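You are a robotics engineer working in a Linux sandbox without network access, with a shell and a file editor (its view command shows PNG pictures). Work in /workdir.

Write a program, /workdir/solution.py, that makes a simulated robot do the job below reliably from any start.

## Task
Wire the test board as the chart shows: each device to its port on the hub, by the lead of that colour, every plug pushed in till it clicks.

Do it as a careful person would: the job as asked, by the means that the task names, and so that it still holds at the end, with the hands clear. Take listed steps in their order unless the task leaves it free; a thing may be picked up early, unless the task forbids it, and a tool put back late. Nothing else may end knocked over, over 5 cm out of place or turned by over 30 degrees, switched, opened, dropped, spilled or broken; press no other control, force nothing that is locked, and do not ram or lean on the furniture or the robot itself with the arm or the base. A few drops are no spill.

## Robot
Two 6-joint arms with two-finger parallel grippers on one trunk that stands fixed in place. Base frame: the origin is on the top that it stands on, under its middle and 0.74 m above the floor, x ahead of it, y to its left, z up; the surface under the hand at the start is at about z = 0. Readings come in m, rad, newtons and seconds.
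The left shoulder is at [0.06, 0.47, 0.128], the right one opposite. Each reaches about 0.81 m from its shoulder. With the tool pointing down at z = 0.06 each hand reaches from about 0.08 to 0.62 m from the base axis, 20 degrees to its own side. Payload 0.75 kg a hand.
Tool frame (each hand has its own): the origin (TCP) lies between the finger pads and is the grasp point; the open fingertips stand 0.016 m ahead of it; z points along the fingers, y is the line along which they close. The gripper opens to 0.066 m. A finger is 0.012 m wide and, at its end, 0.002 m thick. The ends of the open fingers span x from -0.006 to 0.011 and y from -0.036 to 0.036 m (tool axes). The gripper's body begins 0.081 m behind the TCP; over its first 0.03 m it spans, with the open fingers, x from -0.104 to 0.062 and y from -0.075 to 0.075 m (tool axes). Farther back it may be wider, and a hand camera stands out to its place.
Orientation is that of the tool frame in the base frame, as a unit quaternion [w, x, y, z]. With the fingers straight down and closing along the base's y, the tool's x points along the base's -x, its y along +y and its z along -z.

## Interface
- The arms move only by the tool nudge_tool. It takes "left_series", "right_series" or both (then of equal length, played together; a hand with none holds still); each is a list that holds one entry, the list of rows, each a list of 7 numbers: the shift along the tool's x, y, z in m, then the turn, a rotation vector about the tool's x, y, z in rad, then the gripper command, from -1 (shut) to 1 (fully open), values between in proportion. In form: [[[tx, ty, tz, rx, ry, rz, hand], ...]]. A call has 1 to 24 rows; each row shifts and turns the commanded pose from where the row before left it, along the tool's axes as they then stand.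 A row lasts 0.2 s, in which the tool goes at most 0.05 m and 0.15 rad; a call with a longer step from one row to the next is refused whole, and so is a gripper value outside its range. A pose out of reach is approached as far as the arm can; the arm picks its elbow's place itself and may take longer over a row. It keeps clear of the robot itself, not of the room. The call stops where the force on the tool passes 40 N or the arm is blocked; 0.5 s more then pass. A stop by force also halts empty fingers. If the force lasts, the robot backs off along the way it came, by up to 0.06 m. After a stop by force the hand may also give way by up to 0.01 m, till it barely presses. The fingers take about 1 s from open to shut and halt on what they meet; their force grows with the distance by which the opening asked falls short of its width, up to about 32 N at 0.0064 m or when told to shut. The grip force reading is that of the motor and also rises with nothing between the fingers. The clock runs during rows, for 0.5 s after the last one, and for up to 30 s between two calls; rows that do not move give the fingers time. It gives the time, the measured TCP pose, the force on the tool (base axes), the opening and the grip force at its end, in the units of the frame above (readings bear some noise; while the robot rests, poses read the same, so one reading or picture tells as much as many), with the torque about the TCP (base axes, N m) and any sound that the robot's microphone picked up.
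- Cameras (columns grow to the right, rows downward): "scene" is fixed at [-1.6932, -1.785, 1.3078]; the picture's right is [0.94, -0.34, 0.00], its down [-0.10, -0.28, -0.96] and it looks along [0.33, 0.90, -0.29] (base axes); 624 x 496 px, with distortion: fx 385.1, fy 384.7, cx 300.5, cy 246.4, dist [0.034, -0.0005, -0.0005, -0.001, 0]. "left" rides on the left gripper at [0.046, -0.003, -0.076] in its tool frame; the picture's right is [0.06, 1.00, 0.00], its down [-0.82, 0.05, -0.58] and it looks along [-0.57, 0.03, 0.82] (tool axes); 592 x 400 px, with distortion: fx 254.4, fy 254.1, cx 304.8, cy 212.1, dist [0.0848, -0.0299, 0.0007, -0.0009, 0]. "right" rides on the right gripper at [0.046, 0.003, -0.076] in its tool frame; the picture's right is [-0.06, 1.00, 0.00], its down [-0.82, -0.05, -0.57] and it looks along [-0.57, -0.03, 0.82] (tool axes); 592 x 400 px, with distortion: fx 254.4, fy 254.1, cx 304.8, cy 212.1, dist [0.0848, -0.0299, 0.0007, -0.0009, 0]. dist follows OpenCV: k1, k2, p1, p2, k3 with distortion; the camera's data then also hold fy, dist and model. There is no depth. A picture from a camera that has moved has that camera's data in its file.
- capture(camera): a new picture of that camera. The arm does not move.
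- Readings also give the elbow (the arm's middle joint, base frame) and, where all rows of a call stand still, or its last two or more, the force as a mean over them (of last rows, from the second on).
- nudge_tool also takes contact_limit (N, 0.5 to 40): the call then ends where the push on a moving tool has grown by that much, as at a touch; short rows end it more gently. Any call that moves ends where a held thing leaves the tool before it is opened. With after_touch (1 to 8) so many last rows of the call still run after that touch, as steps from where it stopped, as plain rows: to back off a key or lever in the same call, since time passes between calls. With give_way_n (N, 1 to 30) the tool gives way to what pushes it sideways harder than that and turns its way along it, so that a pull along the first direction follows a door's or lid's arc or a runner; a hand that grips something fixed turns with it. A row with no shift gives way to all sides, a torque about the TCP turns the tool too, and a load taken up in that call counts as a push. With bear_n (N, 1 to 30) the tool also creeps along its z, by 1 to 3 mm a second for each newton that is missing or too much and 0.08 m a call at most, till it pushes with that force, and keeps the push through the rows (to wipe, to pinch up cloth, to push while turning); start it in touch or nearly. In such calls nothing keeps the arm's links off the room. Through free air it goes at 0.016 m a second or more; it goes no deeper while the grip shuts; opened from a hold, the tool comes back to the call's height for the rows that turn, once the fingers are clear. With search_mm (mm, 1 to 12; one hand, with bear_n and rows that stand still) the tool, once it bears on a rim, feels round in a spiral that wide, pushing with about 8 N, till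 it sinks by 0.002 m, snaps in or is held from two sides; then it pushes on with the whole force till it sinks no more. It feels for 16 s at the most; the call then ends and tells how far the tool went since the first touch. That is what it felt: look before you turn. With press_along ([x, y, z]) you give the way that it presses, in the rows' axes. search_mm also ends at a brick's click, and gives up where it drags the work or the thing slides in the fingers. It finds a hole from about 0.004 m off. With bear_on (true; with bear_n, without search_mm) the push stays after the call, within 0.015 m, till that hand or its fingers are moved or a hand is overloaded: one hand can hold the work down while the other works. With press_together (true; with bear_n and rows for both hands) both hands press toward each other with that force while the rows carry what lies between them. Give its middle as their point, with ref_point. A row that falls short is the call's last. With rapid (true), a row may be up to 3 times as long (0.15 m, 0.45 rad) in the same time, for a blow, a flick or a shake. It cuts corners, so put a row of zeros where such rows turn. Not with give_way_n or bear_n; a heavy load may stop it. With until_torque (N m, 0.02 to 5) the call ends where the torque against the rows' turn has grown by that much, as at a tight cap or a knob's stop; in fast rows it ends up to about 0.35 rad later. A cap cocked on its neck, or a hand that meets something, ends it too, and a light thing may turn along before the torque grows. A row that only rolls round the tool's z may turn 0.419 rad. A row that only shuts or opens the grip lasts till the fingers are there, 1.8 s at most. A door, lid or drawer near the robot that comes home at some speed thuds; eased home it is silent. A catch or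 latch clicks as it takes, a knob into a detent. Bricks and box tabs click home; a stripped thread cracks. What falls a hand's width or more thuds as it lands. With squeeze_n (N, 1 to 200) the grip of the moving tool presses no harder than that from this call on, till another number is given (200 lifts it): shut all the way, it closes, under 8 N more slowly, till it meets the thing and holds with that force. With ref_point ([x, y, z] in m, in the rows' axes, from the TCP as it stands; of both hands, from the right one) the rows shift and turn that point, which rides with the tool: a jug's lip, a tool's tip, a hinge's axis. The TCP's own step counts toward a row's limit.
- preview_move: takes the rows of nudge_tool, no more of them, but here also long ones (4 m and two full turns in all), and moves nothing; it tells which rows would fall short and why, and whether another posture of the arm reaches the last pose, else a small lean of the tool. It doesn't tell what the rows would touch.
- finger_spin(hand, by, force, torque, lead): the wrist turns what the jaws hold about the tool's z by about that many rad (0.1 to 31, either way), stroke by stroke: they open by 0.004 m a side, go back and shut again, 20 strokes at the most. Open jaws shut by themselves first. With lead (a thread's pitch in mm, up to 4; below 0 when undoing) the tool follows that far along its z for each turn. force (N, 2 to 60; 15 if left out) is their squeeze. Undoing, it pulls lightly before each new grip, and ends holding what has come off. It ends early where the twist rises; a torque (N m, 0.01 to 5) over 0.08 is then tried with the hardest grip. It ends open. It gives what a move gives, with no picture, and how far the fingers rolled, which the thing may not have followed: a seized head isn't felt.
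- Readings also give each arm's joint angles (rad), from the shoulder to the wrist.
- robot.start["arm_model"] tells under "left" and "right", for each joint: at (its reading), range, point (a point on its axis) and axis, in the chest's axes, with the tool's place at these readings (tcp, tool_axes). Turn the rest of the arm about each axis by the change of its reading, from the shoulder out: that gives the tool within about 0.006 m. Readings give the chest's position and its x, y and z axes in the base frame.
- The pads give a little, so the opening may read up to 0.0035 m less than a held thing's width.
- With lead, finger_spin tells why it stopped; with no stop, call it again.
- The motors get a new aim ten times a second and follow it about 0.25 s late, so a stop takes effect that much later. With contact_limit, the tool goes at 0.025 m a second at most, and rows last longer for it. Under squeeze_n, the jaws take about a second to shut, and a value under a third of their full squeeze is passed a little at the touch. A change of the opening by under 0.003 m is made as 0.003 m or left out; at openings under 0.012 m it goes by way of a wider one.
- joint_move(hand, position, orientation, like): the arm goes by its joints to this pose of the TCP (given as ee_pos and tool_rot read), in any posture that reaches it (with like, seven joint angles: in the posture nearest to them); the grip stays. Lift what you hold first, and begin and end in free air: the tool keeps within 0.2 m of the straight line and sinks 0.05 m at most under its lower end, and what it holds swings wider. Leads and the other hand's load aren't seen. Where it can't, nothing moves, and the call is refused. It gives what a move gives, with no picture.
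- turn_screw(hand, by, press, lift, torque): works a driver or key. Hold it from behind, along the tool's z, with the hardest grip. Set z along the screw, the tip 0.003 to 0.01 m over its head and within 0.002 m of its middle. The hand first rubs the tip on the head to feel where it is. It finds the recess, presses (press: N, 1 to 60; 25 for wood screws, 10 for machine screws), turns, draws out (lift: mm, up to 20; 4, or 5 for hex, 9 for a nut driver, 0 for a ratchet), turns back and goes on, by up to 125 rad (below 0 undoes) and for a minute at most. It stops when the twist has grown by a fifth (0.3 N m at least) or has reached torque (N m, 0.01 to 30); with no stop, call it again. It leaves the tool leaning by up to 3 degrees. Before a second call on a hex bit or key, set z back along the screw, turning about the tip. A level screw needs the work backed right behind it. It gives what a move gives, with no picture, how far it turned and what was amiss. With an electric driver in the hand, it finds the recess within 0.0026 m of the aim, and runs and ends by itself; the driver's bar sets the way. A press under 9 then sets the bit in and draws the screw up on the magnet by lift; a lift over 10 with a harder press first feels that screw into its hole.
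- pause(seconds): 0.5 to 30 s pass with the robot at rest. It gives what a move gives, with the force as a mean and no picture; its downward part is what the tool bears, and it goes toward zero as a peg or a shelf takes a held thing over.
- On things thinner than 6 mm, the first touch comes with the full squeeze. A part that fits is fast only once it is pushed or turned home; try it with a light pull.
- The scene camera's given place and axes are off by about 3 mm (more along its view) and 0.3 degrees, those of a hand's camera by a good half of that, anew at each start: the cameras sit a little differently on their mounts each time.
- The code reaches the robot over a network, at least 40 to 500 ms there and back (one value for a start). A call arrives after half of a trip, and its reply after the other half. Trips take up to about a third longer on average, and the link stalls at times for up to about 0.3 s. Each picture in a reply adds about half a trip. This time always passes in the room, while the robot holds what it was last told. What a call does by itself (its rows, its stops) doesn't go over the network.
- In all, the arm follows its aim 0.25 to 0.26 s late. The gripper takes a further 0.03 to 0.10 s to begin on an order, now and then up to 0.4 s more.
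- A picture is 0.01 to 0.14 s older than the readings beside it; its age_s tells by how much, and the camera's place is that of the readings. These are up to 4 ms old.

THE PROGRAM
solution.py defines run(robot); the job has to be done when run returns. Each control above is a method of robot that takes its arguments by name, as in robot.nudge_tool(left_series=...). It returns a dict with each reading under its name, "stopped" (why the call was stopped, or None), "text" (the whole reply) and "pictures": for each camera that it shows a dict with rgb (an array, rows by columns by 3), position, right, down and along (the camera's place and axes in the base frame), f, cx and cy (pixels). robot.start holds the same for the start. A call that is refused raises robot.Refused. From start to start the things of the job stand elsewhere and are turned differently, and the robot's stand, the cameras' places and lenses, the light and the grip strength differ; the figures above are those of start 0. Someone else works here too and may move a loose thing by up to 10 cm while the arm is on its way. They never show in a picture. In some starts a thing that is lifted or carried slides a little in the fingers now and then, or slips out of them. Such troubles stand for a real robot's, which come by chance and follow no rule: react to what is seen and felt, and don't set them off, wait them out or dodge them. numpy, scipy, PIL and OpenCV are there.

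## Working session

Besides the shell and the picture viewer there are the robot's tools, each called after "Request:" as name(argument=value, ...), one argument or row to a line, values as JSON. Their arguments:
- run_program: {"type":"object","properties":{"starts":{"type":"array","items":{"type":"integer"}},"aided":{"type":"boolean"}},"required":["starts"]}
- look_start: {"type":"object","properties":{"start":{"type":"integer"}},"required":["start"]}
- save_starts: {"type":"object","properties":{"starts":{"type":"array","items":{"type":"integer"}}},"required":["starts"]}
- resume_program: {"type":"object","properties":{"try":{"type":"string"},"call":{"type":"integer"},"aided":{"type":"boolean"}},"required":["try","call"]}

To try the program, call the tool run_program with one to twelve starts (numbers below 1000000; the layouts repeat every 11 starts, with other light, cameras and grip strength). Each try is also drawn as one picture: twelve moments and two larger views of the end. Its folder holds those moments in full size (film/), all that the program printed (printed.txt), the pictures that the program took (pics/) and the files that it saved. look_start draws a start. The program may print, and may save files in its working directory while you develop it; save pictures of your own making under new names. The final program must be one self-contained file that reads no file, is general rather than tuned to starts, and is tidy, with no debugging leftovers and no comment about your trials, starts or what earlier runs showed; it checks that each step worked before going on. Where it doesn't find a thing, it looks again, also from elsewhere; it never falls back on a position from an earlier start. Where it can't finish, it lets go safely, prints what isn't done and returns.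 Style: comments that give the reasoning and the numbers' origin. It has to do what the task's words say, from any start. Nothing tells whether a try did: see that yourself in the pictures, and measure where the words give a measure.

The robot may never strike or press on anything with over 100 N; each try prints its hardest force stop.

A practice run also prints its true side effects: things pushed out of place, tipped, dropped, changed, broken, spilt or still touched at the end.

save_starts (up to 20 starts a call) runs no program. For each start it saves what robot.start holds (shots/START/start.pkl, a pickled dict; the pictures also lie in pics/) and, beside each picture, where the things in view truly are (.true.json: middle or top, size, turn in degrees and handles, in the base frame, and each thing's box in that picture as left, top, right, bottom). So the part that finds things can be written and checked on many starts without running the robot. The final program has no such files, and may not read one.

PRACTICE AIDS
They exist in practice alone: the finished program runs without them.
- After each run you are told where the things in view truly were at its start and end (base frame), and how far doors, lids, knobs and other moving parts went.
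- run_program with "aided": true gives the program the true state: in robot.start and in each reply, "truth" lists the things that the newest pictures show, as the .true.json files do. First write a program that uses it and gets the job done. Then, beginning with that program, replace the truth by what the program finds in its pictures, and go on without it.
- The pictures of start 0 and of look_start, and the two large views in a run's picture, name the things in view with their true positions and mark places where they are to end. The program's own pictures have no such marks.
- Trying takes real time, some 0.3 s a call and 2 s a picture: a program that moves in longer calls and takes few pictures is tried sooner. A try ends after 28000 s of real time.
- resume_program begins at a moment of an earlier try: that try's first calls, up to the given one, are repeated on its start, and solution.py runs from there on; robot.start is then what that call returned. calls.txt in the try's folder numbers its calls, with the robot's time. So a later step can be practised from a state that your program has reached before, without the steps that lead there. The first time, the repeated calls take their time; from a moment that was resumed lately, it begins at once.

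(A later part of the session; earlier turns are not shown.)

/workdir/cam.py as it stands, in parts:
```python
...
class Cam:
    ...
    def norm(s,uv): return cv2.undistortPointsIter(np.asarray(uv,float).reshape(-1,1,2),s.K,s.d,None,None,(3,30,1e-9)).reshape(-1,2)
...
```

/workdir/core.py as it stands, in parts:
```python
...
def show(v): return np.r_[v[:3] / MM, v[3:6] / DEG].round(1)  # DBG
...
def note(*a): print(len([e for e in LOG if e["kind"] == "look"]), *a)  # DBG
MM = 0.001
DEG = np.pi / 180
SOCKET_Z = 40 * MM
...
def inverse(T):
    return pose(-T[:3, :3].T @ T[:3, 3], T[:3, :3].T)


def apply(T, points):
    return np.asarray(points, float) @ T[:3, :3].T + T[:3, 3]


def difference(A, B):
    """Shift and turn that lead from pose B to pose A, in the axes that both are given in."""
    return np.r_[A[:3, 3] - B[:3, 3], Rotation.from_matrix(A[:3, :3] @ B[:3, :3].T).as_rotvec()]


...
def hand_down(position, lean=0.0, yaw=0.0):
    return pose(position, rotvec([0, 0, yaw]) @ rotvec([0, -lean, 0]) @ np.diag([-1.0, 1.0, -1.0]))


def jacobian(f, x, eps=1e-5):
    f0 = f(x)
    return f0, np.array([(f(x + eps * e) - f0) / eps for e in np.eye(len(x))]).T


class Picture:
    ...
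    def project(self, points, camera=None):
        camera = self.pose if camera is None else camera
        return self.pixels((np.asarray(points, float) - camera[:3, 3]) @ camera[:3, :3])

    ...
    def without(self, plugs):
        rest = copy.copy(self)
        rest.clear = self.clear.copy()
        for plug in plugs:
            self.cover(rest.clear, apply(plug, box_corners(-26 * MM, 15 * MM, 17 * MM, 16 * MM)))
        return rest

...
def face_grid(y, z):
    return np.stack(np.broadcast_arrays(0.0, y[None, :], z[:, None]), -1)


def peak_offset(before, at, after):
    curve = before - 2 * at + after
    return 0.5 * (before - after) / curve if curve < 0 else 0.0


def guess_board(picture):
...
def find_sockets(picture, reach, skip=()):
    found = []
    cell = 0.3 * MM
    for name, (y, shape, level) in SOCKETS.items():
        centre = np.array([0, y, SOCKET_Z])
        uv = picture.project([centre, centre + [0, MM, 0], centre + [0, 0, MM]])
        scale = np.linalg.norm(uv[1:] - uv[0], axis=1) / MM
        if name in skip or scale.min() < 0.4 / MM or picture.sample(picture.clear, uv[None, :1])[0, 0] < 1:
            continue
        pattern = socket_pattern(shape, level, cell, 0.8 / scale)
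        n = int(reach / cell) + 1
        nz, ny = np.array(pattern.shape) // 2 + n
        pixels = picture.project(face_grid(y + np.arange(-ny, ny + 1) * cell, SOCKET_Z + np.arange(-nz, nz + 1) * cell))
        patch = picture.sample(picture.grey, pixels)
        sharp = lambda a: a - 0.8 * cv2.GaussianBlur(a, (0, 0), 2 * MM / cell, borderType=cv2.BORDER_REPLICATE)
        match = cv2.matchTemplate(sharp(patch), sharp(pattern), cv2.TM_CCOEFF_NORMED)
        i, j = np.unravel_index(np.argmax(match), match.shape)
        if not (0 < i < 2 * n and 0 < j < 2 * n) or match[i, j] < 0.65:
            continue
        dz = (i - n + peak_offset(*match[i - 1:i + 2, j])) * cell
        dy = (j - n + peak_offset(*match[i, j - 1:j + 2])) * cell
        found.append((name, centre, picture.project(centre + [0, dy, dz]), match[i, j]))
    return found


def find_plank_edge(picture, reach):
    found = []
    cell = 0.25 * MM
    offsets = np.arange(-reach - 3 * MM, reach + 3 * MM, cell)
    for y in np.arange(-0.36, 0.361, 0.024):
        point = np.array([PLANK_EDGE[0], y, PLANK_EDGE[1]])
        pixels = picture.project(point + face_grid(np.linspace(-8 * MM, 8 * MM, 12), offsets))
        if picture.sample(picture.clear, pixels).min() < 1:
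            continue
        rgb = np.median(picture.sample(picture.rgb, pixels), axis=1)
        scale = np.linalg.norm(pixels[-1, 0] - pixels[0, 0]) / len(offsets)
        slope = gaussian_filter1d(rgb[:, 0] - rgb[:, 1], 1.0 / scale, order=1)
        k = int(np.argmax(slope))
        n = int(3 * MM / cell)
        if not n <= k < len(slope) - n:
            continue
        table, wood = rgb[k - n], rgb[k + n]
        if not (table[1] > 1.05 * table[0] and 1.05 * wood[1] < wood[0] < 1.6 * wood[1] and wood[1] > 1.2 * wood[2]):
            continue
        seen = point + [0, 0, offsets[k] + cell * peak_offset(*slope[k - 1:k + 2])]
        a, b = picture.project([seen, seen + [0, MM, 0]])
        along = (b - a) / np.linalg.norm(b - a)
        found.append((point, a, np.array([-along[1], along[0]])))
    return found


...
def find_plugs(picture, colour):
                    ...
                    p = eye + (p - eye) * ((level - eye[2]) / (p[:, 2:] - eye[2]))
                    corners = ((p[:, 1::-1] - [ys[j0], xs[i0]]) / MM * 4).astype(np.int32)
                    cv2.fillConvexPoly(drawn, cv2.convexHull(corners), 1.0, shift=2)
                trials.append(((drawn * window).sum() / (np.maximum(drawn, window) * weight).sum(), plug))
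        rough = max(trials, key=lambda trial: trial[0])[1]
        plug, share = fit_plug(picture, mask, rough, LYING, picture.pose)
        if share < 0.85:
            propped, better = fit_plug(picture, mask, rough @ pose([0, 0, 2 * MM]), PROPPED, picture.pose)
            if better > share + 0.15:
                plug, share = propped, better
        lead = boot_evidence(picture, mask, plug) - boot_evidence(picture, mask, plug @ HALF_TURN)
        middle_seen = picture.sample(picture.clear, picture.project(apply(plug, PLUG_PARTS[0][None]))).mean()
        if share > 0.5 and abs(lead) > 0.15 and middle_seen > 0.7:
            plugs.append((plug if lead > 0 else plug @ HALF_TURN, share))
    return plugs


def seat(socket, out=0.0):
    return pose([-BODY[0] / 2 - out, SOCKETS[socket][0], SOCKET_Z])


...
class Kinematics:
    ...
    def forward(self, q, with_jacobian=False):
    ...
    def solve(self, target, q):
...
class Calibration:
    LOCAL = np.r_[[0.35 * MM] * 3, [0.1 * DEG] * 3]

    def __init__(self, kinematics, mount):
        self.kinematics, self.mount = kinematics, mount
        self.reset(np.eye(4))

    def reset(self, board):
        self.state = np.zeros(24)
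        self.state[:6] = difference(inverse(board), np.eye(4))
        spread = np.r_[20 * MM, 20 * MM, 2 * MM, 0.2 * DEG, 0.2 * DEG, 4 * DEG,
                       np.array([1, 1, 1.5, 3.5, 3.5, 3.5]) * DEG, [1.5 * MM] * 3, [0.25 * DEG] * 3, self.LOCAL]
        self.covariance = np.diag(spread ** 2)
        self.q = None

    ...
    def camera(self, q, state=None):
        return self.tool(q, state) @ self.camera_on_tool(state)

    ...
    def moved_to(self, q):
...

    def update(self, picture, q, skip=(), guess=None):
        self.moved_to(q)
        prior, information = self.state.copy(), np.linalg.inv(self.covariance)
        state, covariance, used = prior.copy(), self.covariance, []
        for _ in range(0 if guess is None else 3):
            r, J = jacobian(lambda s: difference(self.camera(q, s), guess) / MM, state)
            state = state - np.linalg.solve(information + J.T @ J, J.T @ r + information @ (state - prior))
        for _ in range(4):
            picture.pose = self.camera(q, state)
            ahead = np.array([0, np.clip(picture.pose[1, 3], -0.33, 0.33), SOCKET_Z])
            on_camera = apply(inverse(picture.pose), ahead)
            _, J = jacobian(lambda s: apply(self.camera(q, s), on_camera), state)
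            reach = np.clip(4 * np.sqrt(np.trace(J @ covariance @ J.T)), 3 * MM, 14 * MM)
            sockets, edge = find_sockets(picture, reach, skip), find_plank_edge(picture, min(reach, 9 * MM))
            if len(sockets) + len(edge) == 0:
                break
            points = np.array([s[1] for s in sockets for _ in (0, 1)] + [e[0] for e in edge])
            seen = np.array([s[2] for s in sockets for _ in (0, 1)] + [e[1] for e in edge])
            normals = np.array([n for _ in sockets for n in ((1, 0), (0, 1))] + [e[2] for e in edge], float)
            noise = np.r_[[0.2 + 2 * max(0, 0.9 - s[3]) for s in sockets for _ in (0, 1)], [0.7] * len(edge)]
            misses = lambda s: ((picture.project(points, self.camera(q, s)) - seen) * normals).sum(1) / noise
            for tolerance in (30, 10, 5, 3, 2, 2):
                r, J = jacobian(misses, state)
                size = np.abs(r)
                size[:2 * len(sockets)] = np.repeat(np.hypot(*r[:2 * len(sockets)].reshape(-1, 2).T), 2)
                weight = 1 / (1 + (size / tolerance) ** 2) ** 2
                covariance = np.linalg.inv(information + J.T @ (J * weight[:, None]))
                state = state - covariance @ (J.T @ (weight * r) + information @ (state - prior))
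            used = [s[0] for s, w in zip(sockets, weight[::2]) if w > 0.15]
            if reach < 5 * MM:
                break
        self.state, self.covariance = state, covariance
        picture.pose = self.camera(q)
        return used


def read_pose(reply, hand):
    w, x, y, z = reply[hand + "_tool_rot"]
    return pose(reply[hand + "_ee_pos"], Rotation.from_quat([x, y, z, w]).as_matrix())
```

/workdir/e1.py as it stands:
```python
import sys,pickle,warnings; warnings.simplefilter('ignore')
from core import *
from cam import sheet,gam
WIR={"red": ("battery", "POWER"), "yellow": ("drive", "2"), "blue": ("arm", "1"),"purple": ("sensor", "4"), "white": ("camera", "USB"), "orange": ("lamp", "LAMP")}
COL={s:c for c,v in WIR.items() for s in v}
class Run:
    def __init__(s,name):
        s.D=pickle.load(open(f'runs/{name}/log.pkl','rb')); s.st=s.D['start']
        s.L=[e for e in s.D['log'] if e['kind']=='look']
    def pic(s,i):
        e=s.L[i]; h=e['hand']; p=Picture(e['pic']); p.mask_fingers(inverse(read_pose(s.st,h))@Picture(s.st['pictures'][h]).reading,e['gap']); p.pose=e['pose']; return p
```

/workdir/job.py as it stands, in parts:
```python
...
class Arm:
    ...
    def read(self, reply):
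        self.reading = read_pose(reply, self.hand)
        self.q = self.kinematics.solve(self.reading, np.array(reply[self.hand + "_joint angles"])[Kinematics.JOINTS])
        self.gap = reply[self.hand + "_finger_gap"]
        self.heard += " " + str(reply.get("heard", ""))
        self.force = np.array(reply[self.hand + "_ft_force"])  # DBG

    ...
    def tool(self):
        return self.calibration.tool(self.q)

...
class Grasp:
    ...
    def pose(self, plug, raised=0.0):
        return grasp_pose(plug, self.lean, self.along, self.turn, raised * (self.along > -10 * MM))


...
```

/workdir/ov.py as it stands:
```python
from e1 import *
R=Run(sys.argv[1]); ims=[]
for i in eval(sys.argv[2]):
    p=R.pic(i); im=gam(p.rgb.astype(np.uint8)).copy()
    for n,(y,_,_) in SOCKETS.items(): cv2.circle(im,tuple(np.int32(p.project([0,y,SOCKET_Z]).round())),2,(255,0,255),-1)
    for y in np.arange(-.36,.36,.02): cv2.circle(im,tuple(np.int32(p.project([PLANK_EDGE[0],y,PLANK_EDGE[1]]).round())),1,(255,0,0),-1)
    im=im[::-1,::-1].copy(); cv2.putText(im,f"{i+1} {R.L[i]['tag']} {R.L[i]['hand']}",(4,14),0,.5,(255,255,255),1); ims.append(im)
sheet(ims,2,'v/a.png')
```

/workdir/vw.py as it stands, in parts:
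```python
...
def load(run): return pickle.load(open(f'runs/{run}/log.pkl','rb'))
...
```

```bash
cd /workdir && cat > k4.py <<'E'
from e1 import *
import job
R=Run('012_start9'); K={h:Kinematics(R.st['arm_model'][h],pose(R.st['chest position'])) for h in('left','right')}
print(K['right'].range.T)
q0={h:np.array(R.st[h+'_joint angles'])[Kinematics.JOINTS] for h in K}
for x in (0.3,0.4,0.5,0.54):
  for y in (0,-0.1,-0.3,-0.45):
    out=[]
    for lean in (4,12,20,28):
        T=hand_down([x-0.017,y,0.054],lean*DEG); q=K['right'].solve(T,q0['right'])
        T2=T@pose([0,0,-.068]); q2=K['right'].solve(T2,q)
        out.append(f"{q[2]:.2f}/{q2[2]:.2f} w{q[4]:.2f} e{np.abs(difference(K['right'].forward(q2),T2)).max()*1e3:.0f}")
    print(x,y,*out,sep=' | ')
import pickle
for s in range(11,22):
    D=pickle.load(open(f'runs/006_start{s}/log.pkl','rb')); L=D['log'] if isinstance(D,dict) else D
    P=pickle.load(open('layouts.pkl','rb'))[s-11]
    print(s-11,[(k[0],np.round(t['centre'],3).tolist(),t.get('yaw')) for k,t in P.items() if 'plug' not in k[0] and ('hub' in k[0] or 'board' in k[0])])
E
python3 k4.py
```

```text
[[-3.0543 -1.8151  0.0349 -3.0543 -1.8326 -3.0543]
 [ 3.0543  1.2217  3.1067  3.0543  2.1991  3.0543]]
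0.3 | 0 | 1.21/1.08 w1.27 e0 | 1.28/1.19 w1.19 e0 | 1.35/1.28 w1.13 e0 | 1.41/1.36 w1.09 e0
0.3 | -0.1 | 1.70/1.59 w1.06 e0 | 1.76/1.68 w0.98 e0 | 1.82/1.75 w0.93 e0 | 1.87/1.82 w0.90 e0
0.3 | -0.3 | 2.31/2.19 w0.88 e0 | 2.39/2.29 w0.77 e0 | 2.46/2.38 w0.68 e0 | 2.53/2.47 w0.63 e0
0.3 | -0.45 | 2.51/2.37 w0.86 e0 | 2.60/2.48 w0.72 e0 | 2.69/2.59 w0.58 e0 | 2.78/2.70 w0.43 e0
0.4 | 0 | 0.82/0.62 w1.44 e0 | 0.97/0.86 w1.29 e0 | 1.09/1.04 w1.18 e0 | 1.19/1.17 w1.09 e0
0.4 | -0.1 | 1.41/1.30 w1.17 e0 | 1.51/1.43 w1.04 e0 | 1.60/1.56 w0.94 e0 | 1.68/1.66 w0.86 e0
0.4 | -0.3 | 2.01/1.90 w0.93 e0 | 2.10/2.03 w0.78 e0 | 2.20/2.16 w0.64 e0 | 2.29/2.28 w0.53 e0
0.4 | -0.45 | 2.17/2.06 w0.88 e0 | 2.27/2.20 w0.71 e0 | 2.38/2.33 w0.53 e0 | 2.48/2.46 w0.34 e0
0.5 | 0 | 0.14/0.14 w1.75 e31 | 0.17/0.17 w1.65 e14 | 0.48/0.42 w1.41 e0 | 0.75/0.79 w1.21 e0
0.5 | -0.1 | 0.93/0.77 w1.37 e0 | 1.10/1.03 w1.19 e0 | 1.24/1.22 w1.03 e0 | 1.36/1.39 w0.90 e0
0.5 | -0.3 | 1.61/1.51 w1.07 e0 | 1.74/1.68 w0.89 e0 | 1.85/1.84 w0.71 e0 | 1.96/1.99 w0.55 e0
0.5 | -0.45 | 1.77/1.67 w1.00 e0 | 1.89/1.84 w0.81 e0 | 2.01/2.00 w0.61 e0 | 2.12/2.15 w0.41 e0
0.54 | 0 | 0.10/0.10 w1.76 e48 | 0.12/0.12 w1.66 e31 | 0.15/0.15 w1.55 e13 | 0.15/-0.06 w1.45 e0
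0.54 | -0.1 | 0.57/0.23 w1.54 e3 | 0.85/0.76 w1.30 e0 | 1.04/1.03 w1.11 e0 | 1.19/1.23 w0.95 e0
0.54 | -0.3 | 1.42/1.32 w1.14 e0 | 1.56/1.51 w0.95 e0 | 1.69/1.69 w0.76 e0 | 1.81/1.85 w0.58 e0
0.54 | -0.45 | 1.58/1.48 w1.07 e0 | 1.72/1.67 w0.87 e0 | 1.85/1.84 w0.67 e0 | 1.97/2.00 w0.46 e0
0 []
1 []
2 []
3 []
4 []
5 []
6 []
7 []
8 []
9 []
10 []
```

```bash
cd /workdir && cat > k5.py <<'E'
from e1 import *
np.set_printoptions(precision=3)
R=Run('012_start9'); K={h:Kinematics(R.st['arm_model'][h],pose(R.st['chest position'])) for h in('left','right')}
last={};n=0
for e in R.D['log']:
    if e['kind']=='move': last[e['hand']]=e; continue
    n+=1
    if n in range(17,30):
        h=e['hand'];r=last[h]['reply']; q=np.array(r[h+'_joint angles'])[K[h].JOINTS]
        print(n,h,e['tag'],q,(e['q']-q),difference(K[h].forward(q),read_pose(r,h))[:3]*1e3,e.get('used'), np.array(r[h+'_ft_force']))
E
python3 k5.py; sed -n '/19 =====/,$p' runs/012_start9/notes.txt | sed -n 18,40p | cut -c1-150
```

```text
17 right hover [ 1.147  0.585  1.203 -0.29   1.312  1.4  ] [ 0.001 -0.002  0.004  0.002 -0.005  0.   ] [ 0.293 -0.512 -0.288] ['5', 'USB'] [0.5 1.8 2.9]
18 right front [ 1.019  0.763  0.997 -0.258  1.264  1.042] [ 0.    -0.003  0.005  0.001 -0.003 -0.   ] [ 0.42  -0.401 -0.1  ] ['4'] [1.1 0.9 1.7]
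19 right view [ 1.038  0.309  1.44  -0.155  1.342  1.031] [ 0.    -0.002  0.003  0.    -0.001 -0.   ] [-0.04  -0.249 -0.068] ['5', 'USB', 'LAMP', 'sensor'] [5.7 8.  0.8]
20 right hover [ 1.077  0.452  1.419 -0.286  1.318  1.918] [ 0.002  0.     0.002  0.002 -0.002  0.001] [ 0.258 -0.274  0.568] ['sensor', 'camera', 'lamp'] [1.5 1.8 2.4]
21 right front [ 0.803  0.323  1.745 -0.251  0.923  0.88 ] [-0.001 -0.001  0.003  0.    -0.002 -0.002] [-0.063  0.498  0.238] ['sensor'] [0.8 0.1 3.4]
22 right inspect [ 0.766  0.407  1.342 -0.122  1.323  0.754] [ 0.    -0.001  0.002  0.    -0.001 -0.002] [0.036 0.023 0.115] ['5', 'USB', 'LAMP', 'camera', 'lamp'] [-7.9 -6.8 -2.1]
23 left inspect [ 0.911  0.993  0.281 -0.037  1.794  0.923] [-0.    -0.006  0.011  0.    -0.005 -0.001] [ 0.443 -0.203 -0.138] [] [-3.3  5.7  0.4]
24 right view [ 0.951  0.361  1.241 -0.14   1.484  0.935] [ 0.001 -0.001  0.004  0.001 -0.003  0.   ] [ 0.401 -0.888  0.297] ['POWER', '5', 'USB', 'LAMP'] [-4.1 -8.2 -3.1]
25 right view [ 0.482 -0.145  1.906 -0.098  1.295  0.466] [ 0.    -0.002  0.002  0.001  0.    -0.   ] [ 0.132 -0.511  0.155] ['USB', 'LAMP', 'lamp'] [5.9 4.  2. ]
26 right view [ 0.742 -0.489  2.196 -0.122  1.358  0.728] [ 0.001 -0.002  0.002  0.001 -0.001 -0.002] [ 0.22  -0.443 -0.118] ['camera', 'lamp'] [3.9 2.4 2.6]
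27 right view [ 1.199  0.15   1.55  -0.159  1.412  1.183] [ 0.001 -0.001  0.002  0.    -0.001  0.001] [-0.064 -0.373 -0.487] ['3', '5', 'USB', 'LAMP', 'camera'] [-2.6 -8.1 -3. ]
28 right view [1.248 0.138 1.613 0.086 1.459 1.201] [ 0.    -0.001  0.001  0.001 -0.001 -0.002] [ 0.081 -0.169  0.128] ['2', '3', '5', 'USB', 'LAMP', 'camera'] [2.5 7.3 1.1]
29 right view [ 0.925 -0.463  2.225  0.068  1.471  0.876] [-0.001 -0.003  0.001  0.001  0.002 -0.002] [ 0.37  -0.136 -0.062] ['camera', 'lamp'] [1.1 4.4 1.6]
21 HEARD snap
21    push 26 [ 1.7 -0.5 -0.2  0.2  0.2  0. ] [-29.9  -6.   -2. ] 27
21    eased [ 2.  -0.  -0.3  0.5  0.2 -0.3] [-2.5 -1.9  1.2]
22    stands sensor -2.0 0.04 0.92 -0.7 1.0
23    stands 4 -2.0 0.49 0.97 -2.0 0.0
23 INSPECTED {} open {'4'} unchecked set()
37 FAILED ('purple',) no loose plug found
51 FAILED ('purple',) no loose plug found
65 FAILED ('purple',) no loose plug found
79 FAILED ('purple',) no loose plug found
93 FAILED ('purple',) no loose plug found
107 FAILED ('purple',) no loose plug found
108    stands sensor -2.0 0.04 0.92 -0.7 0.98
108 INSPECTED {} open {'4'} unchecked set()
122 FAILED ('purple',) no loose plug found
136 FAILED ('purple',) no loose plug found
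150 FAILED ('purple',) no loose plug found
164 FAILED ('purple',) no loose plug found
178 FAILED ('purple',) no loose plug found
192 FAILED ('purple',) no loose plug found
193    stands sensor -2.0 0.03 0.91 -0.6 1.0
193 INSPECTED {} open {'4'} unchecked set()
207 FAILED ('purple',) no loose plug found
```

```bash
cd /workdir && cat e4.py; head -12 runs/012_start9/notes.txt | cut -c1-150; python3 ov.py 012_start9 "[22,21]"
```

```text
from e1 import *
import core
def replay(R,h,skip=(),verbose=True):
    st=R.st; K=Kinematics(st['arm_model'][h],pose(st['chest position'])); mount=inverse(read_pose(st,h))@Picture(st['pictures'][h]).reading
    cal=Calibration(K,mount)
    for i,e in enumerate(R.L):
        if e['hand']!=h or e['tag'] in skip or i>int(sys.argv[3]): continue
        p=R.pic(i); G=None
        if e['tag']=='':
            s,B,G=guess_board(p); cal.reset(B)
        before=cal.camera(e['q']); p.pose=before
        on=apply(inverse(before),[0,np.clip(before[1,3],-.33,.33),SOCKET_Z]); _,J=jacobian(lambda s:apply(cal.camera(e['q'],s),on),cal.state); sig=np.sqrt(np.diag(J@cal.covariance@J.T))
        r=p.without([seat(s) for s in e.get('seated',[])])
        u=cal.update(r,e['q'],e.get('seated',[]),guess=G)
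        print(i+1,e['tag'],len(u),'sig',sig/MM,'moved',(apply(r.pose,on)-apply(before,on))/MM,'dq',cal.state[6:12]/DEG,show(cal.state[:6]))
if __name__=='__main__':
    R=Run(sys.argv[1]); replay(R,sys.argv[2]); print(); replay(R,sys.argv[2],('chart',))
1 board left 43 11 [427.9 -22.6   0.    0.    0.    7.3]
2 board left 43 9 [480.6   2.3   0.    0.    0.    6.7]
4    look calibrate ['arm', 'POWER', '1', '2', '5'] [ 9.2  2.1  1.1 -1.4 -0.6  0.2]
5    look calibrate ['drive', 'arm'] [ 1.9  0.4  0.7 -0.1 -0.   0. ]
6 board right 35 7 [470.5   4.6   0.    0.    0.    1.8]
7 board right 47 4 [476.6  -6.3   0.    0.    0.    1.9]
8 board right 30 6 [486.9   7.7   0.    0.    0.   -0.8]
9 board right 45 9 [459.7  13.6   0.    0.    0.    2.3]
11    look calibrate ['5', 'USB', 'LAMP', 'sensor'] [ 1.7 -0.1  0.6  0.1 -0.   0. ]
13    seen purple [-109.   -29.3    6.6    1.1  -13.5] 0.96
14    look view ['USB', 'LAMP', 'lamp'] [ 1.6  1.   0.5  0.1  0.  -0.1]
15    seen purple [-123.2  -89.     6.7   -0.4  -11.7] 0.93
```

View /workdir/v/a.png

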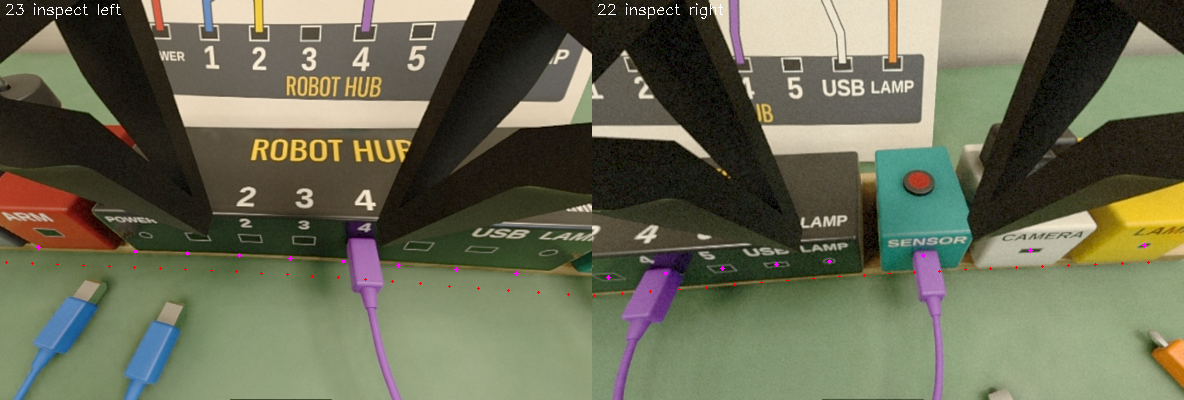

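```bash
cd /workdir && python3 e4.py 012_start9 left 23; python3 ov.py 012_start9 "[0,1,2,3]"
```

```text
1  11 sig [30.0451 46.6417 21.3669] moved [-31.2994 -17.4564   9.5592] dq [ 0.1678  0.789  -0.2254 -1.5291  3.6698  1.77  ] [-453.2    9.8    0.     0.    -0.    -4.2]
2  9 sig [26.1511 46.3266 18.417 ] moved [24.4457  6.9015  4.8795] dq [-0.4787  0.54    0.065  -1.9709  4.7397  2.9294] [-462.7   22.7   -0.2    0.     0.    -6.3]
3 chart 0 sig [4.7536 4.5474 1.3418] moved [-0.0139 -0.001   0.0003] dq [-0.4787  0.54    0.065  -1.9709  4.7397  2.9294] [-462.7   22.7   -0.2    0.     0.    -6.3]
4 calibrate 5 sig [4.9097 1.4893 1.6985] moved [10.1469  0.3529  2.9425] dq [-0.5825  0.4155  0.0375 -2.0868  1.3945 -1.1142] [-450.5    2.3   -0.5    0.    -0.    -1.1]
5 calibrate 2 sig [1.9216 0.9399 1.5163] moved [1.9863 0.3663 0.8223] dq [-0.7654  0.636  -0.2275 -1.867   1.4138 -1.0276] [-451.6    4.9   -0.5    0.    -0.1   -1.5]
23 inspect 0 sig [1.4892 1.0397 0.9384] moved [-0.0619 -0.0775  0.0871] dq [-0.7654  0.636  -0.2275 -1.867   1.4138 -1.0276] [-451.6    4.9   -0.5    0.    -0.1   -1.5]

1  11 sig [30.0451 46.6417 21.3669] moved [-31.2994 -17.4564   9.5592] dq [ 0.1678  0.789  -0.2254 -1.5291  3.6698  1.77  ] [-453.2    9.8    0.     0.    -0.    -4.2]
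2  9 sig [26.1511 46.3266 18.417 ] moved [24.4457  6.9015  4.8795] dq [-0.4787  0.54    0.065  -1.9709  4.7397  2.9294] [-462.7   22.7   -0.2    0.     0.    -6.3]
4 calibrate 5 sig [4.8891 1.3993 1.6252] moved [10.1417  0.3504  2.9465] dq [-0.564   0.4192  0.0265 -2.0798  1.3922 -1.1393] [-450.3    2.2   -0.5    0.    -0.    -1. ]
5 calibrate 2 sig [1.8951 0.9366 1.4917] moved [1.9741 0.3606 0.7969] dq [-0.7523  0.6327 -0.2292 -1.8646  1.4054 -1.054 ] [-451.4    4.7   -0.6    0.    -0.1   -1.5]
23 inspect 0 sig [1.4573 1.0225 0.9071] moved [-0.0626 -0.0778  0.0913] dq [-0.7523  0.6327 -0.2292 -1.8646  1.4054 -1.054 ] [-451.4    4.7   -0.6    0.    -0.1   -1.5]
```

View /workdir/v/a.png

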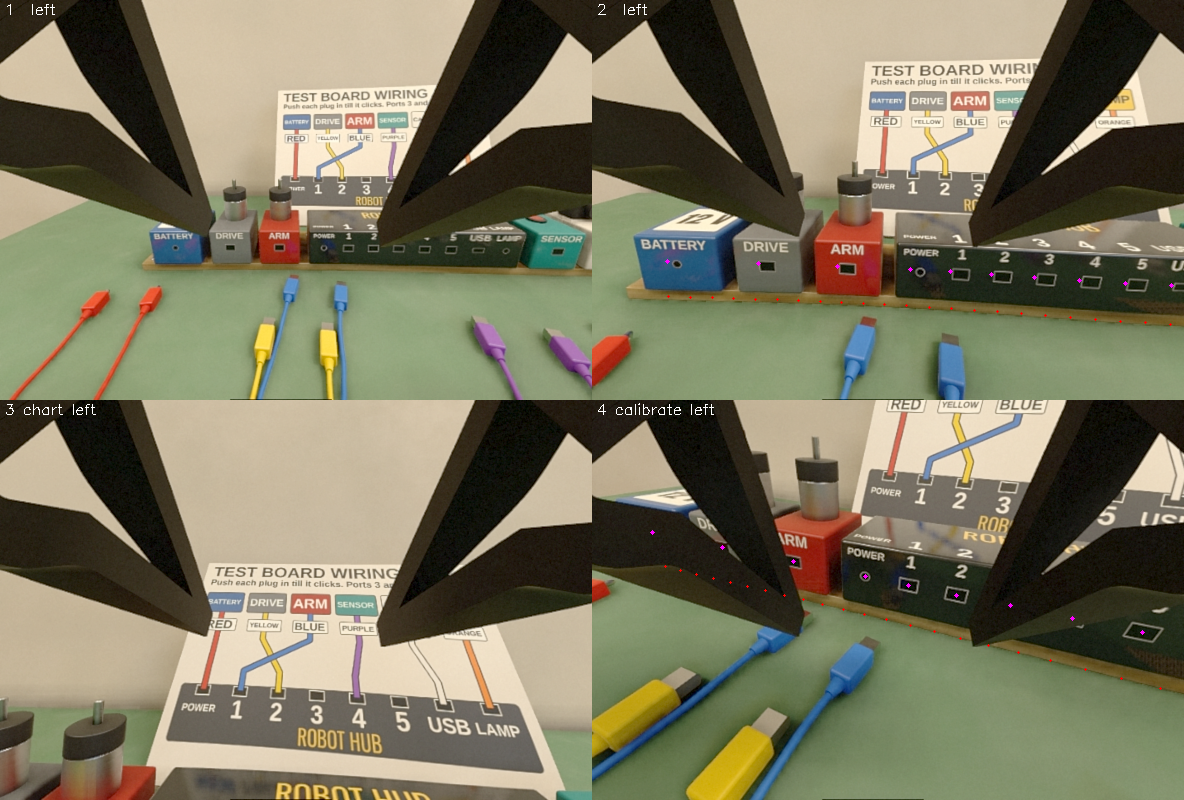

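```bash
cd /workdir && cat > k6.py <<'E'
from e1 import *
np.set_printoptions(precision=2)
R=Run('012_start9');h='left';st=R.st
K=Kinematics(st['arm_model'][h],pose(st['chest position'])); mount=inverse(read_pose(st,h))@Picture(st['pictures'][h]).reading
cal=Calibration(K,mount)
for i in (1,2,3,4):
    e=R.L[i];p=R.pic(i);G=None
    if e['tag']=='': s,B,G=guess_board(p); cal.reset(B)
    cal.update(p,e['q'],guess=G); print(e['q'])
e=R.L[22];p=R.pic(22); p=p.without([seat('4')]);q=e['q']
for j in range(6):
  best=[]
  for d in np.arange(-6,6.1,.5):
    s=cal.state.copy(); s[6+j]+=d*DEG; p.pose=cal.camera(q,s)
    f=find_sockets(p,4*MM,('4',)); 
    best.append((len(f),d,round(float(np.mean([np.linalg.norm(p.project(x[1])-x[2]) for x in f])),1) if f else 0))
  print(j,sorted(best,key=lambda b:(-b[0],b[2]))[:3])
E
python3 k6.py
```

```text
[ 1.15  0.07  1.95 -0.77  0.96  1.59]
[ 1.2   0.38  1.44 -1.03  1.13  1.61]
[ 1.09  0.42  1.52 -0.43  1.09  1.58]
[ 0.74 -0.14  2.26 -0.35  0.59  0.78]
0 [(0, np.float64(-6.0), 0), (0, np.float64(-5.5), 0), (0, np.float64(-5.0), 0)]
1 [(3, np.float64(2.0), 2.3), (0, np.float64(-6.0), 0), (0, np.float64(-5.5), 0)]
2 [(6, np.float64(2.5), 1.8), (4, np.float64(3.0), 1.8), (1, np.float64(3.5), 2.9)]
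3 [(0, np.float64(-6.0), 0), (0, np.float64(-5.5), 0), (0, np.float64(-5.0), 0)]
4 [(3, np.float64(4.0), 3.2), (3, np.float64(3.5), 3.6), (0, np.float64(-6.0), 0)]
5 [(1, np.float64(3.5), 0.9), (1, np.float64(6.0), 1.8), (0, np.float64(-6.0), 0)]
```

```bash
cd /workdir && cp core.py old/core2.py && cp job.py old/job2.py && python3 - <<'E'
import re
c=open('core.py').read()
# sockets: search window scaled for foreshortening
c=c.replace('''        n = int(reach / cell) + 1
        nz, ny = np.array(pattern.shape) // 2 + n
''','''        n = (reach / cell * np.array([np.clip(scale[0] / scale[1], 1, 3), 1])).astype(int) + 1
        nz, ny = np.array(pattern.shape) // 2 + n
''')
c=c.replace('''        if not (0 < i < 2 * n and 0 < j < 2 * n) or match[i, j] < 0.65:
            continue
        dz = (i - n + peak_offset(*match[i - 1:i + 2, j])) * cell
        dy = (j - n + peak_offset(*match[i, j - 1:j + 2])) * cell
''','''        if not (0 < i < 2 * n[0] and 0 < j < 2 * n[1]) or match[i, j] < 0.65:
            continue
        dz = (i - n[0] + peak_offset(*match[i - 1:i + 2, j])) * cell
        dy = (j - n[1] + peak_offset(*match[i, j - 1:j + 2])) * cell
''')
c=c.replace('''        pixels = picture.project(point + face_grid(np.linspace(-8 * MM, 8 * MM, 12), offsets))
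''','''        across = np.cross(point - picture.pose[:3, 3], [0, 1, 0])
        across /= np.linalg.norm(across)
        pixels = picture.project(point + face_grid(np.linspace(-8 * MM, 8 * MM, 12), np.zeros(1)) + offsets[:, None, None] * across)
''')
c=c.replace('''        seen = point + [0, 0, offsets[k] + cell * peak_offset(*slope[k - 1:k + 2])]
''','''        seen = point + across * (offsets[k] + cell * peak_offset(*slope[k - 1:k + 2]))
''')
c=c.replace('''            if better > share + 0.15:
''','''            if better > share + 0.15 and propped[2, 3] > 5.5 * MM:
''')
i=c.index('    def update(self, picture, q, skip=(), guess=None):'); j=c.index('def read_pose')
c=c[:i]+'''    def update(self, picture, q, skip=(), guess=None):
        self.moved_to(q)
        state, covariance, sockets, edges = self.fit(picture, q, skip, guess, self.covariance)
        if not sockets and edges < 3:
            wider = self.fit(picture, q, skip, guess, self.covariance + np.diag(self.SURPRISE ** 2))
            note("   wider", wider[2:])  # DBG
            if len(wider[2]) + wider[3] / 4 >= 2 or max(wider[2].values(), default=0) > 0.85:
                state, covariance, sockets, edges = wider
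        self.state, self.covariance = state, covariance
        picture.pose = self.camera(q)
        self.edges = edges  # DBG
        return list(sockets)

    def fit(self, picture, q, skip, guess, covariance):
        prior, information = self.state, np.linalg.inv(covariance)
        state, used, edges = prior, {}, 0
        for _ in range(0 if guess is None else 3):
            r, J = jacobian(lambda s: difference(self.camera(q, s), guess) / MM, state)
            state = state - np.linalg.solve(information + J.T @ J, J.T @ r + information @ (state - prior))
        for _ in range(4):
            picture.pose = self.camera(q, state)
            ahead = np.array([0, np.clip(picture.pose[1, 3], -0.33, 0.33), SOCKET_Z])
            on_camera = apply(inverse(picture.pose), ahead)
            _, J = jacobian(lambda s: apply(self.camera(q, s), on_camera), state)
            reach = np.clip(4 * np.sqrt(np.trace(J @ covariance @ J.T)), 3 * MM, 15 * MM)
            sockets, edge = find_sockets(picture, reach, skip), find_plank_edge(picture, reach)
            if len(sockets) + len(edge) == 0:
                break
            points = np.array([s[1] for s in sockets for _ in (0, 1)] + [e[0] for e in edge])
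            seen = np.array([s[2] for s in sockets for _ in (0, 1)] + [e[1] for e in edge])
            normals = np.array([n for _ in sockets for n in ((1, 0), (0, 1))] + [e[2] for e in edge], float)
            noise = np.r_[[0.2 + 2 * max(0, 0.9 - s[3]) for s in sockets for _ in (0, 1)], [0.7] * len(edge)]
            misses = lambda s: ((picture.project(points, self.camera(q, s)) - seen) * normals).sum(1) / noise
            for tolerance in (30, 10, 5, 3, 2, 2):
                r, J = jacobian(misses, state)
                size = np.abs(r)
                size[:2 * len(sockets)] = np.repeat(np.hypot(*r[:2 * len(sockets)].reshape(-1, 2).T), 2)
                weight = 1 / (1 + (size / tolerance) ** 2) ** 2
                covariance = np.linalg.inv(information + J.T @ (J * weight[:, None]))
                state = state - covariance @ (J.T @ (weight * r) + information @ (state - prior))
            used = {s[0]: s[3] for s, w in zip(sockets, weight[::2]) if w > 0.15}
            edges = int(np.sum(weight[2 * len(sockets):] > 0.15))
            if reach < 5 * MM:
                break
        return state, covariance, used, edges


'''+c[j:]
c=c.replace('''    LOCAL = np.r_[[0.35 * MM] * 3, [0.1 * DEG] * 3]
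''','''    LOCAL = np.r_[[0.35 * MM] * 3, [0.1 * DEG] * 3]
    SURPRISE = np.r_[np.zeros(6), [1 * DEG] * 6, np.zeros(12)]
''')
open('core.py','w').write(c)
E
cat > e6.py <<'E'
from e1 import *
import importlib.util,core
def load(path):
    sp=importlib.util.spec_from_file_location('m',path); m=importlib.util.module_from_spec(sp); sp.loader.exec_module(m); m.note=lambda *a:None; return m
def replay(R,h,m,upto):
    st=R.st; K=m.Kinematics(st['arm_model'][h],pose(st['chest position'])); mount=inverse(read_pose(st,h))@Picture(st['pictures'][h]).reading
    cal=m.Calibration(K,mount); out={}
    for i,e in enumerate(R.L[:upto]):
        if e['hand']!=h: continue
        p=R.pic(i); G=None
        if e['tag']=='':
            s,B,G=guess_board(p); cal.reset(B)
        before=cal.camera(e['q']); p.pose=before
        on=apply(inverse(before),[0,np.clip(before[1,3],-.33,.33),SOCKET_Z])
        r=p.without([seat(s) for s in e.get('seated',[])]+([] if e.get('held') is None else [cal.tool(e['q'])@e['held']]))
        u=cal.update(r,e['q'],e.get('seated',[]),guess=G)
        out[i]=(e['tag'],len(u),getattr(cal,'edges',-1),(apply(r.pose,on)-apply(before,on))/MM,r.pose)
    return out
if __name__=='__main__':
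  for name in sys.argv[2:]:
    R=Run(name)
    for h in ('left','right'):
        a=replay(R,h,load('old/core2.py'),int(sys.argv[1])); b=replay(R,h,load('core.py'),int(sys.argv[1]))
        for i in a:
            d=show(difference(a[i][4],b[i][4]))
            if a[i][1]!=b[i][1] or np.abs(d[:3]).max()>.5 or b[i][1]==0: print(name,h,i+1,a[i][0],a[i][1],b[i][1:3],a[i][3],b[i][3],d[:3])
E
time python3 e6.py 24 012_start9 012_start3 012_start4 012_start6
```

```text
012_start9 left 3 chart 0 (0, 0) [-0. -0.  0.] [-0. -0.  0.] [0. 0. 0.]
012_start9 left 23 inspect 0 (7, 2) [-0.1 -0.1  0.1] [ -6.6   8.1 -13. ] [ 2.4 -2.7 11.4]
012_start9 right 10 chart 0 (0, 0) [ 0.  0. -0.] [ 0.  0. -0.] [ 0. -0.  0.]
012_start3 left 2  10 (4, 18) [20.   3.7 -3.4] [ 19.3 -30.1  -2.9] [ 0.9 34.9 -0.3]
012_start3 left 3 chart 0 (0, 0) [-0.  0.  0.] [-0.  0.  0.] [ 2.  34.8  0.1]
012_start3 left 4 calibrate 4 (2, 7) [-4.1 -1.4  0.1] [-2.4 -1.4  0.3] [ 0.2 34.7  0.1]
012_start3 left 5 calibrate 2 (0, 7) [2.1 0.5 2.1] [ 3.5 -0.4  1.3] [-0.3 34.6  0.1]
012_start3 right 8 chart 0 (0, 0) [-0. -0.  0.] [-0. -0.  0.] [ 0. -0.  0.]
012_start3 right 15 failed 0 (0, 10) [-0. -0.  0.] [ 0. -0. -0.] [0.1 0.  0.1]
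012_start3 right 17 failed 0 (0, 10) [-0.2 -0.  -0. ] [-0.2 -0.  -0. ] [0.1 0.  0. ]
012_start4 left 3 chart 0 (0, 0) [-0.  0.  0.] [-0.  0.  0.] [0. 0. 0.]
012_start4 right 8 chart 0 (0, 0) [-0.  0. -0.] [-0.  0. -0.] [ 0.  -0.   0.1]
012_start6 left 3 chart 0 (0, 0) [-0. -0. -0.] [-0. -0. -0.] [-0.  0. -0.]
012_start6 right 8 chart 0 (0, 0) [-0.  0. -0.] [-0.  0. -0.] [ 0. -0.  0.]
real	2m42.334s
user	1m47.383s
sys	1m1.255s
```

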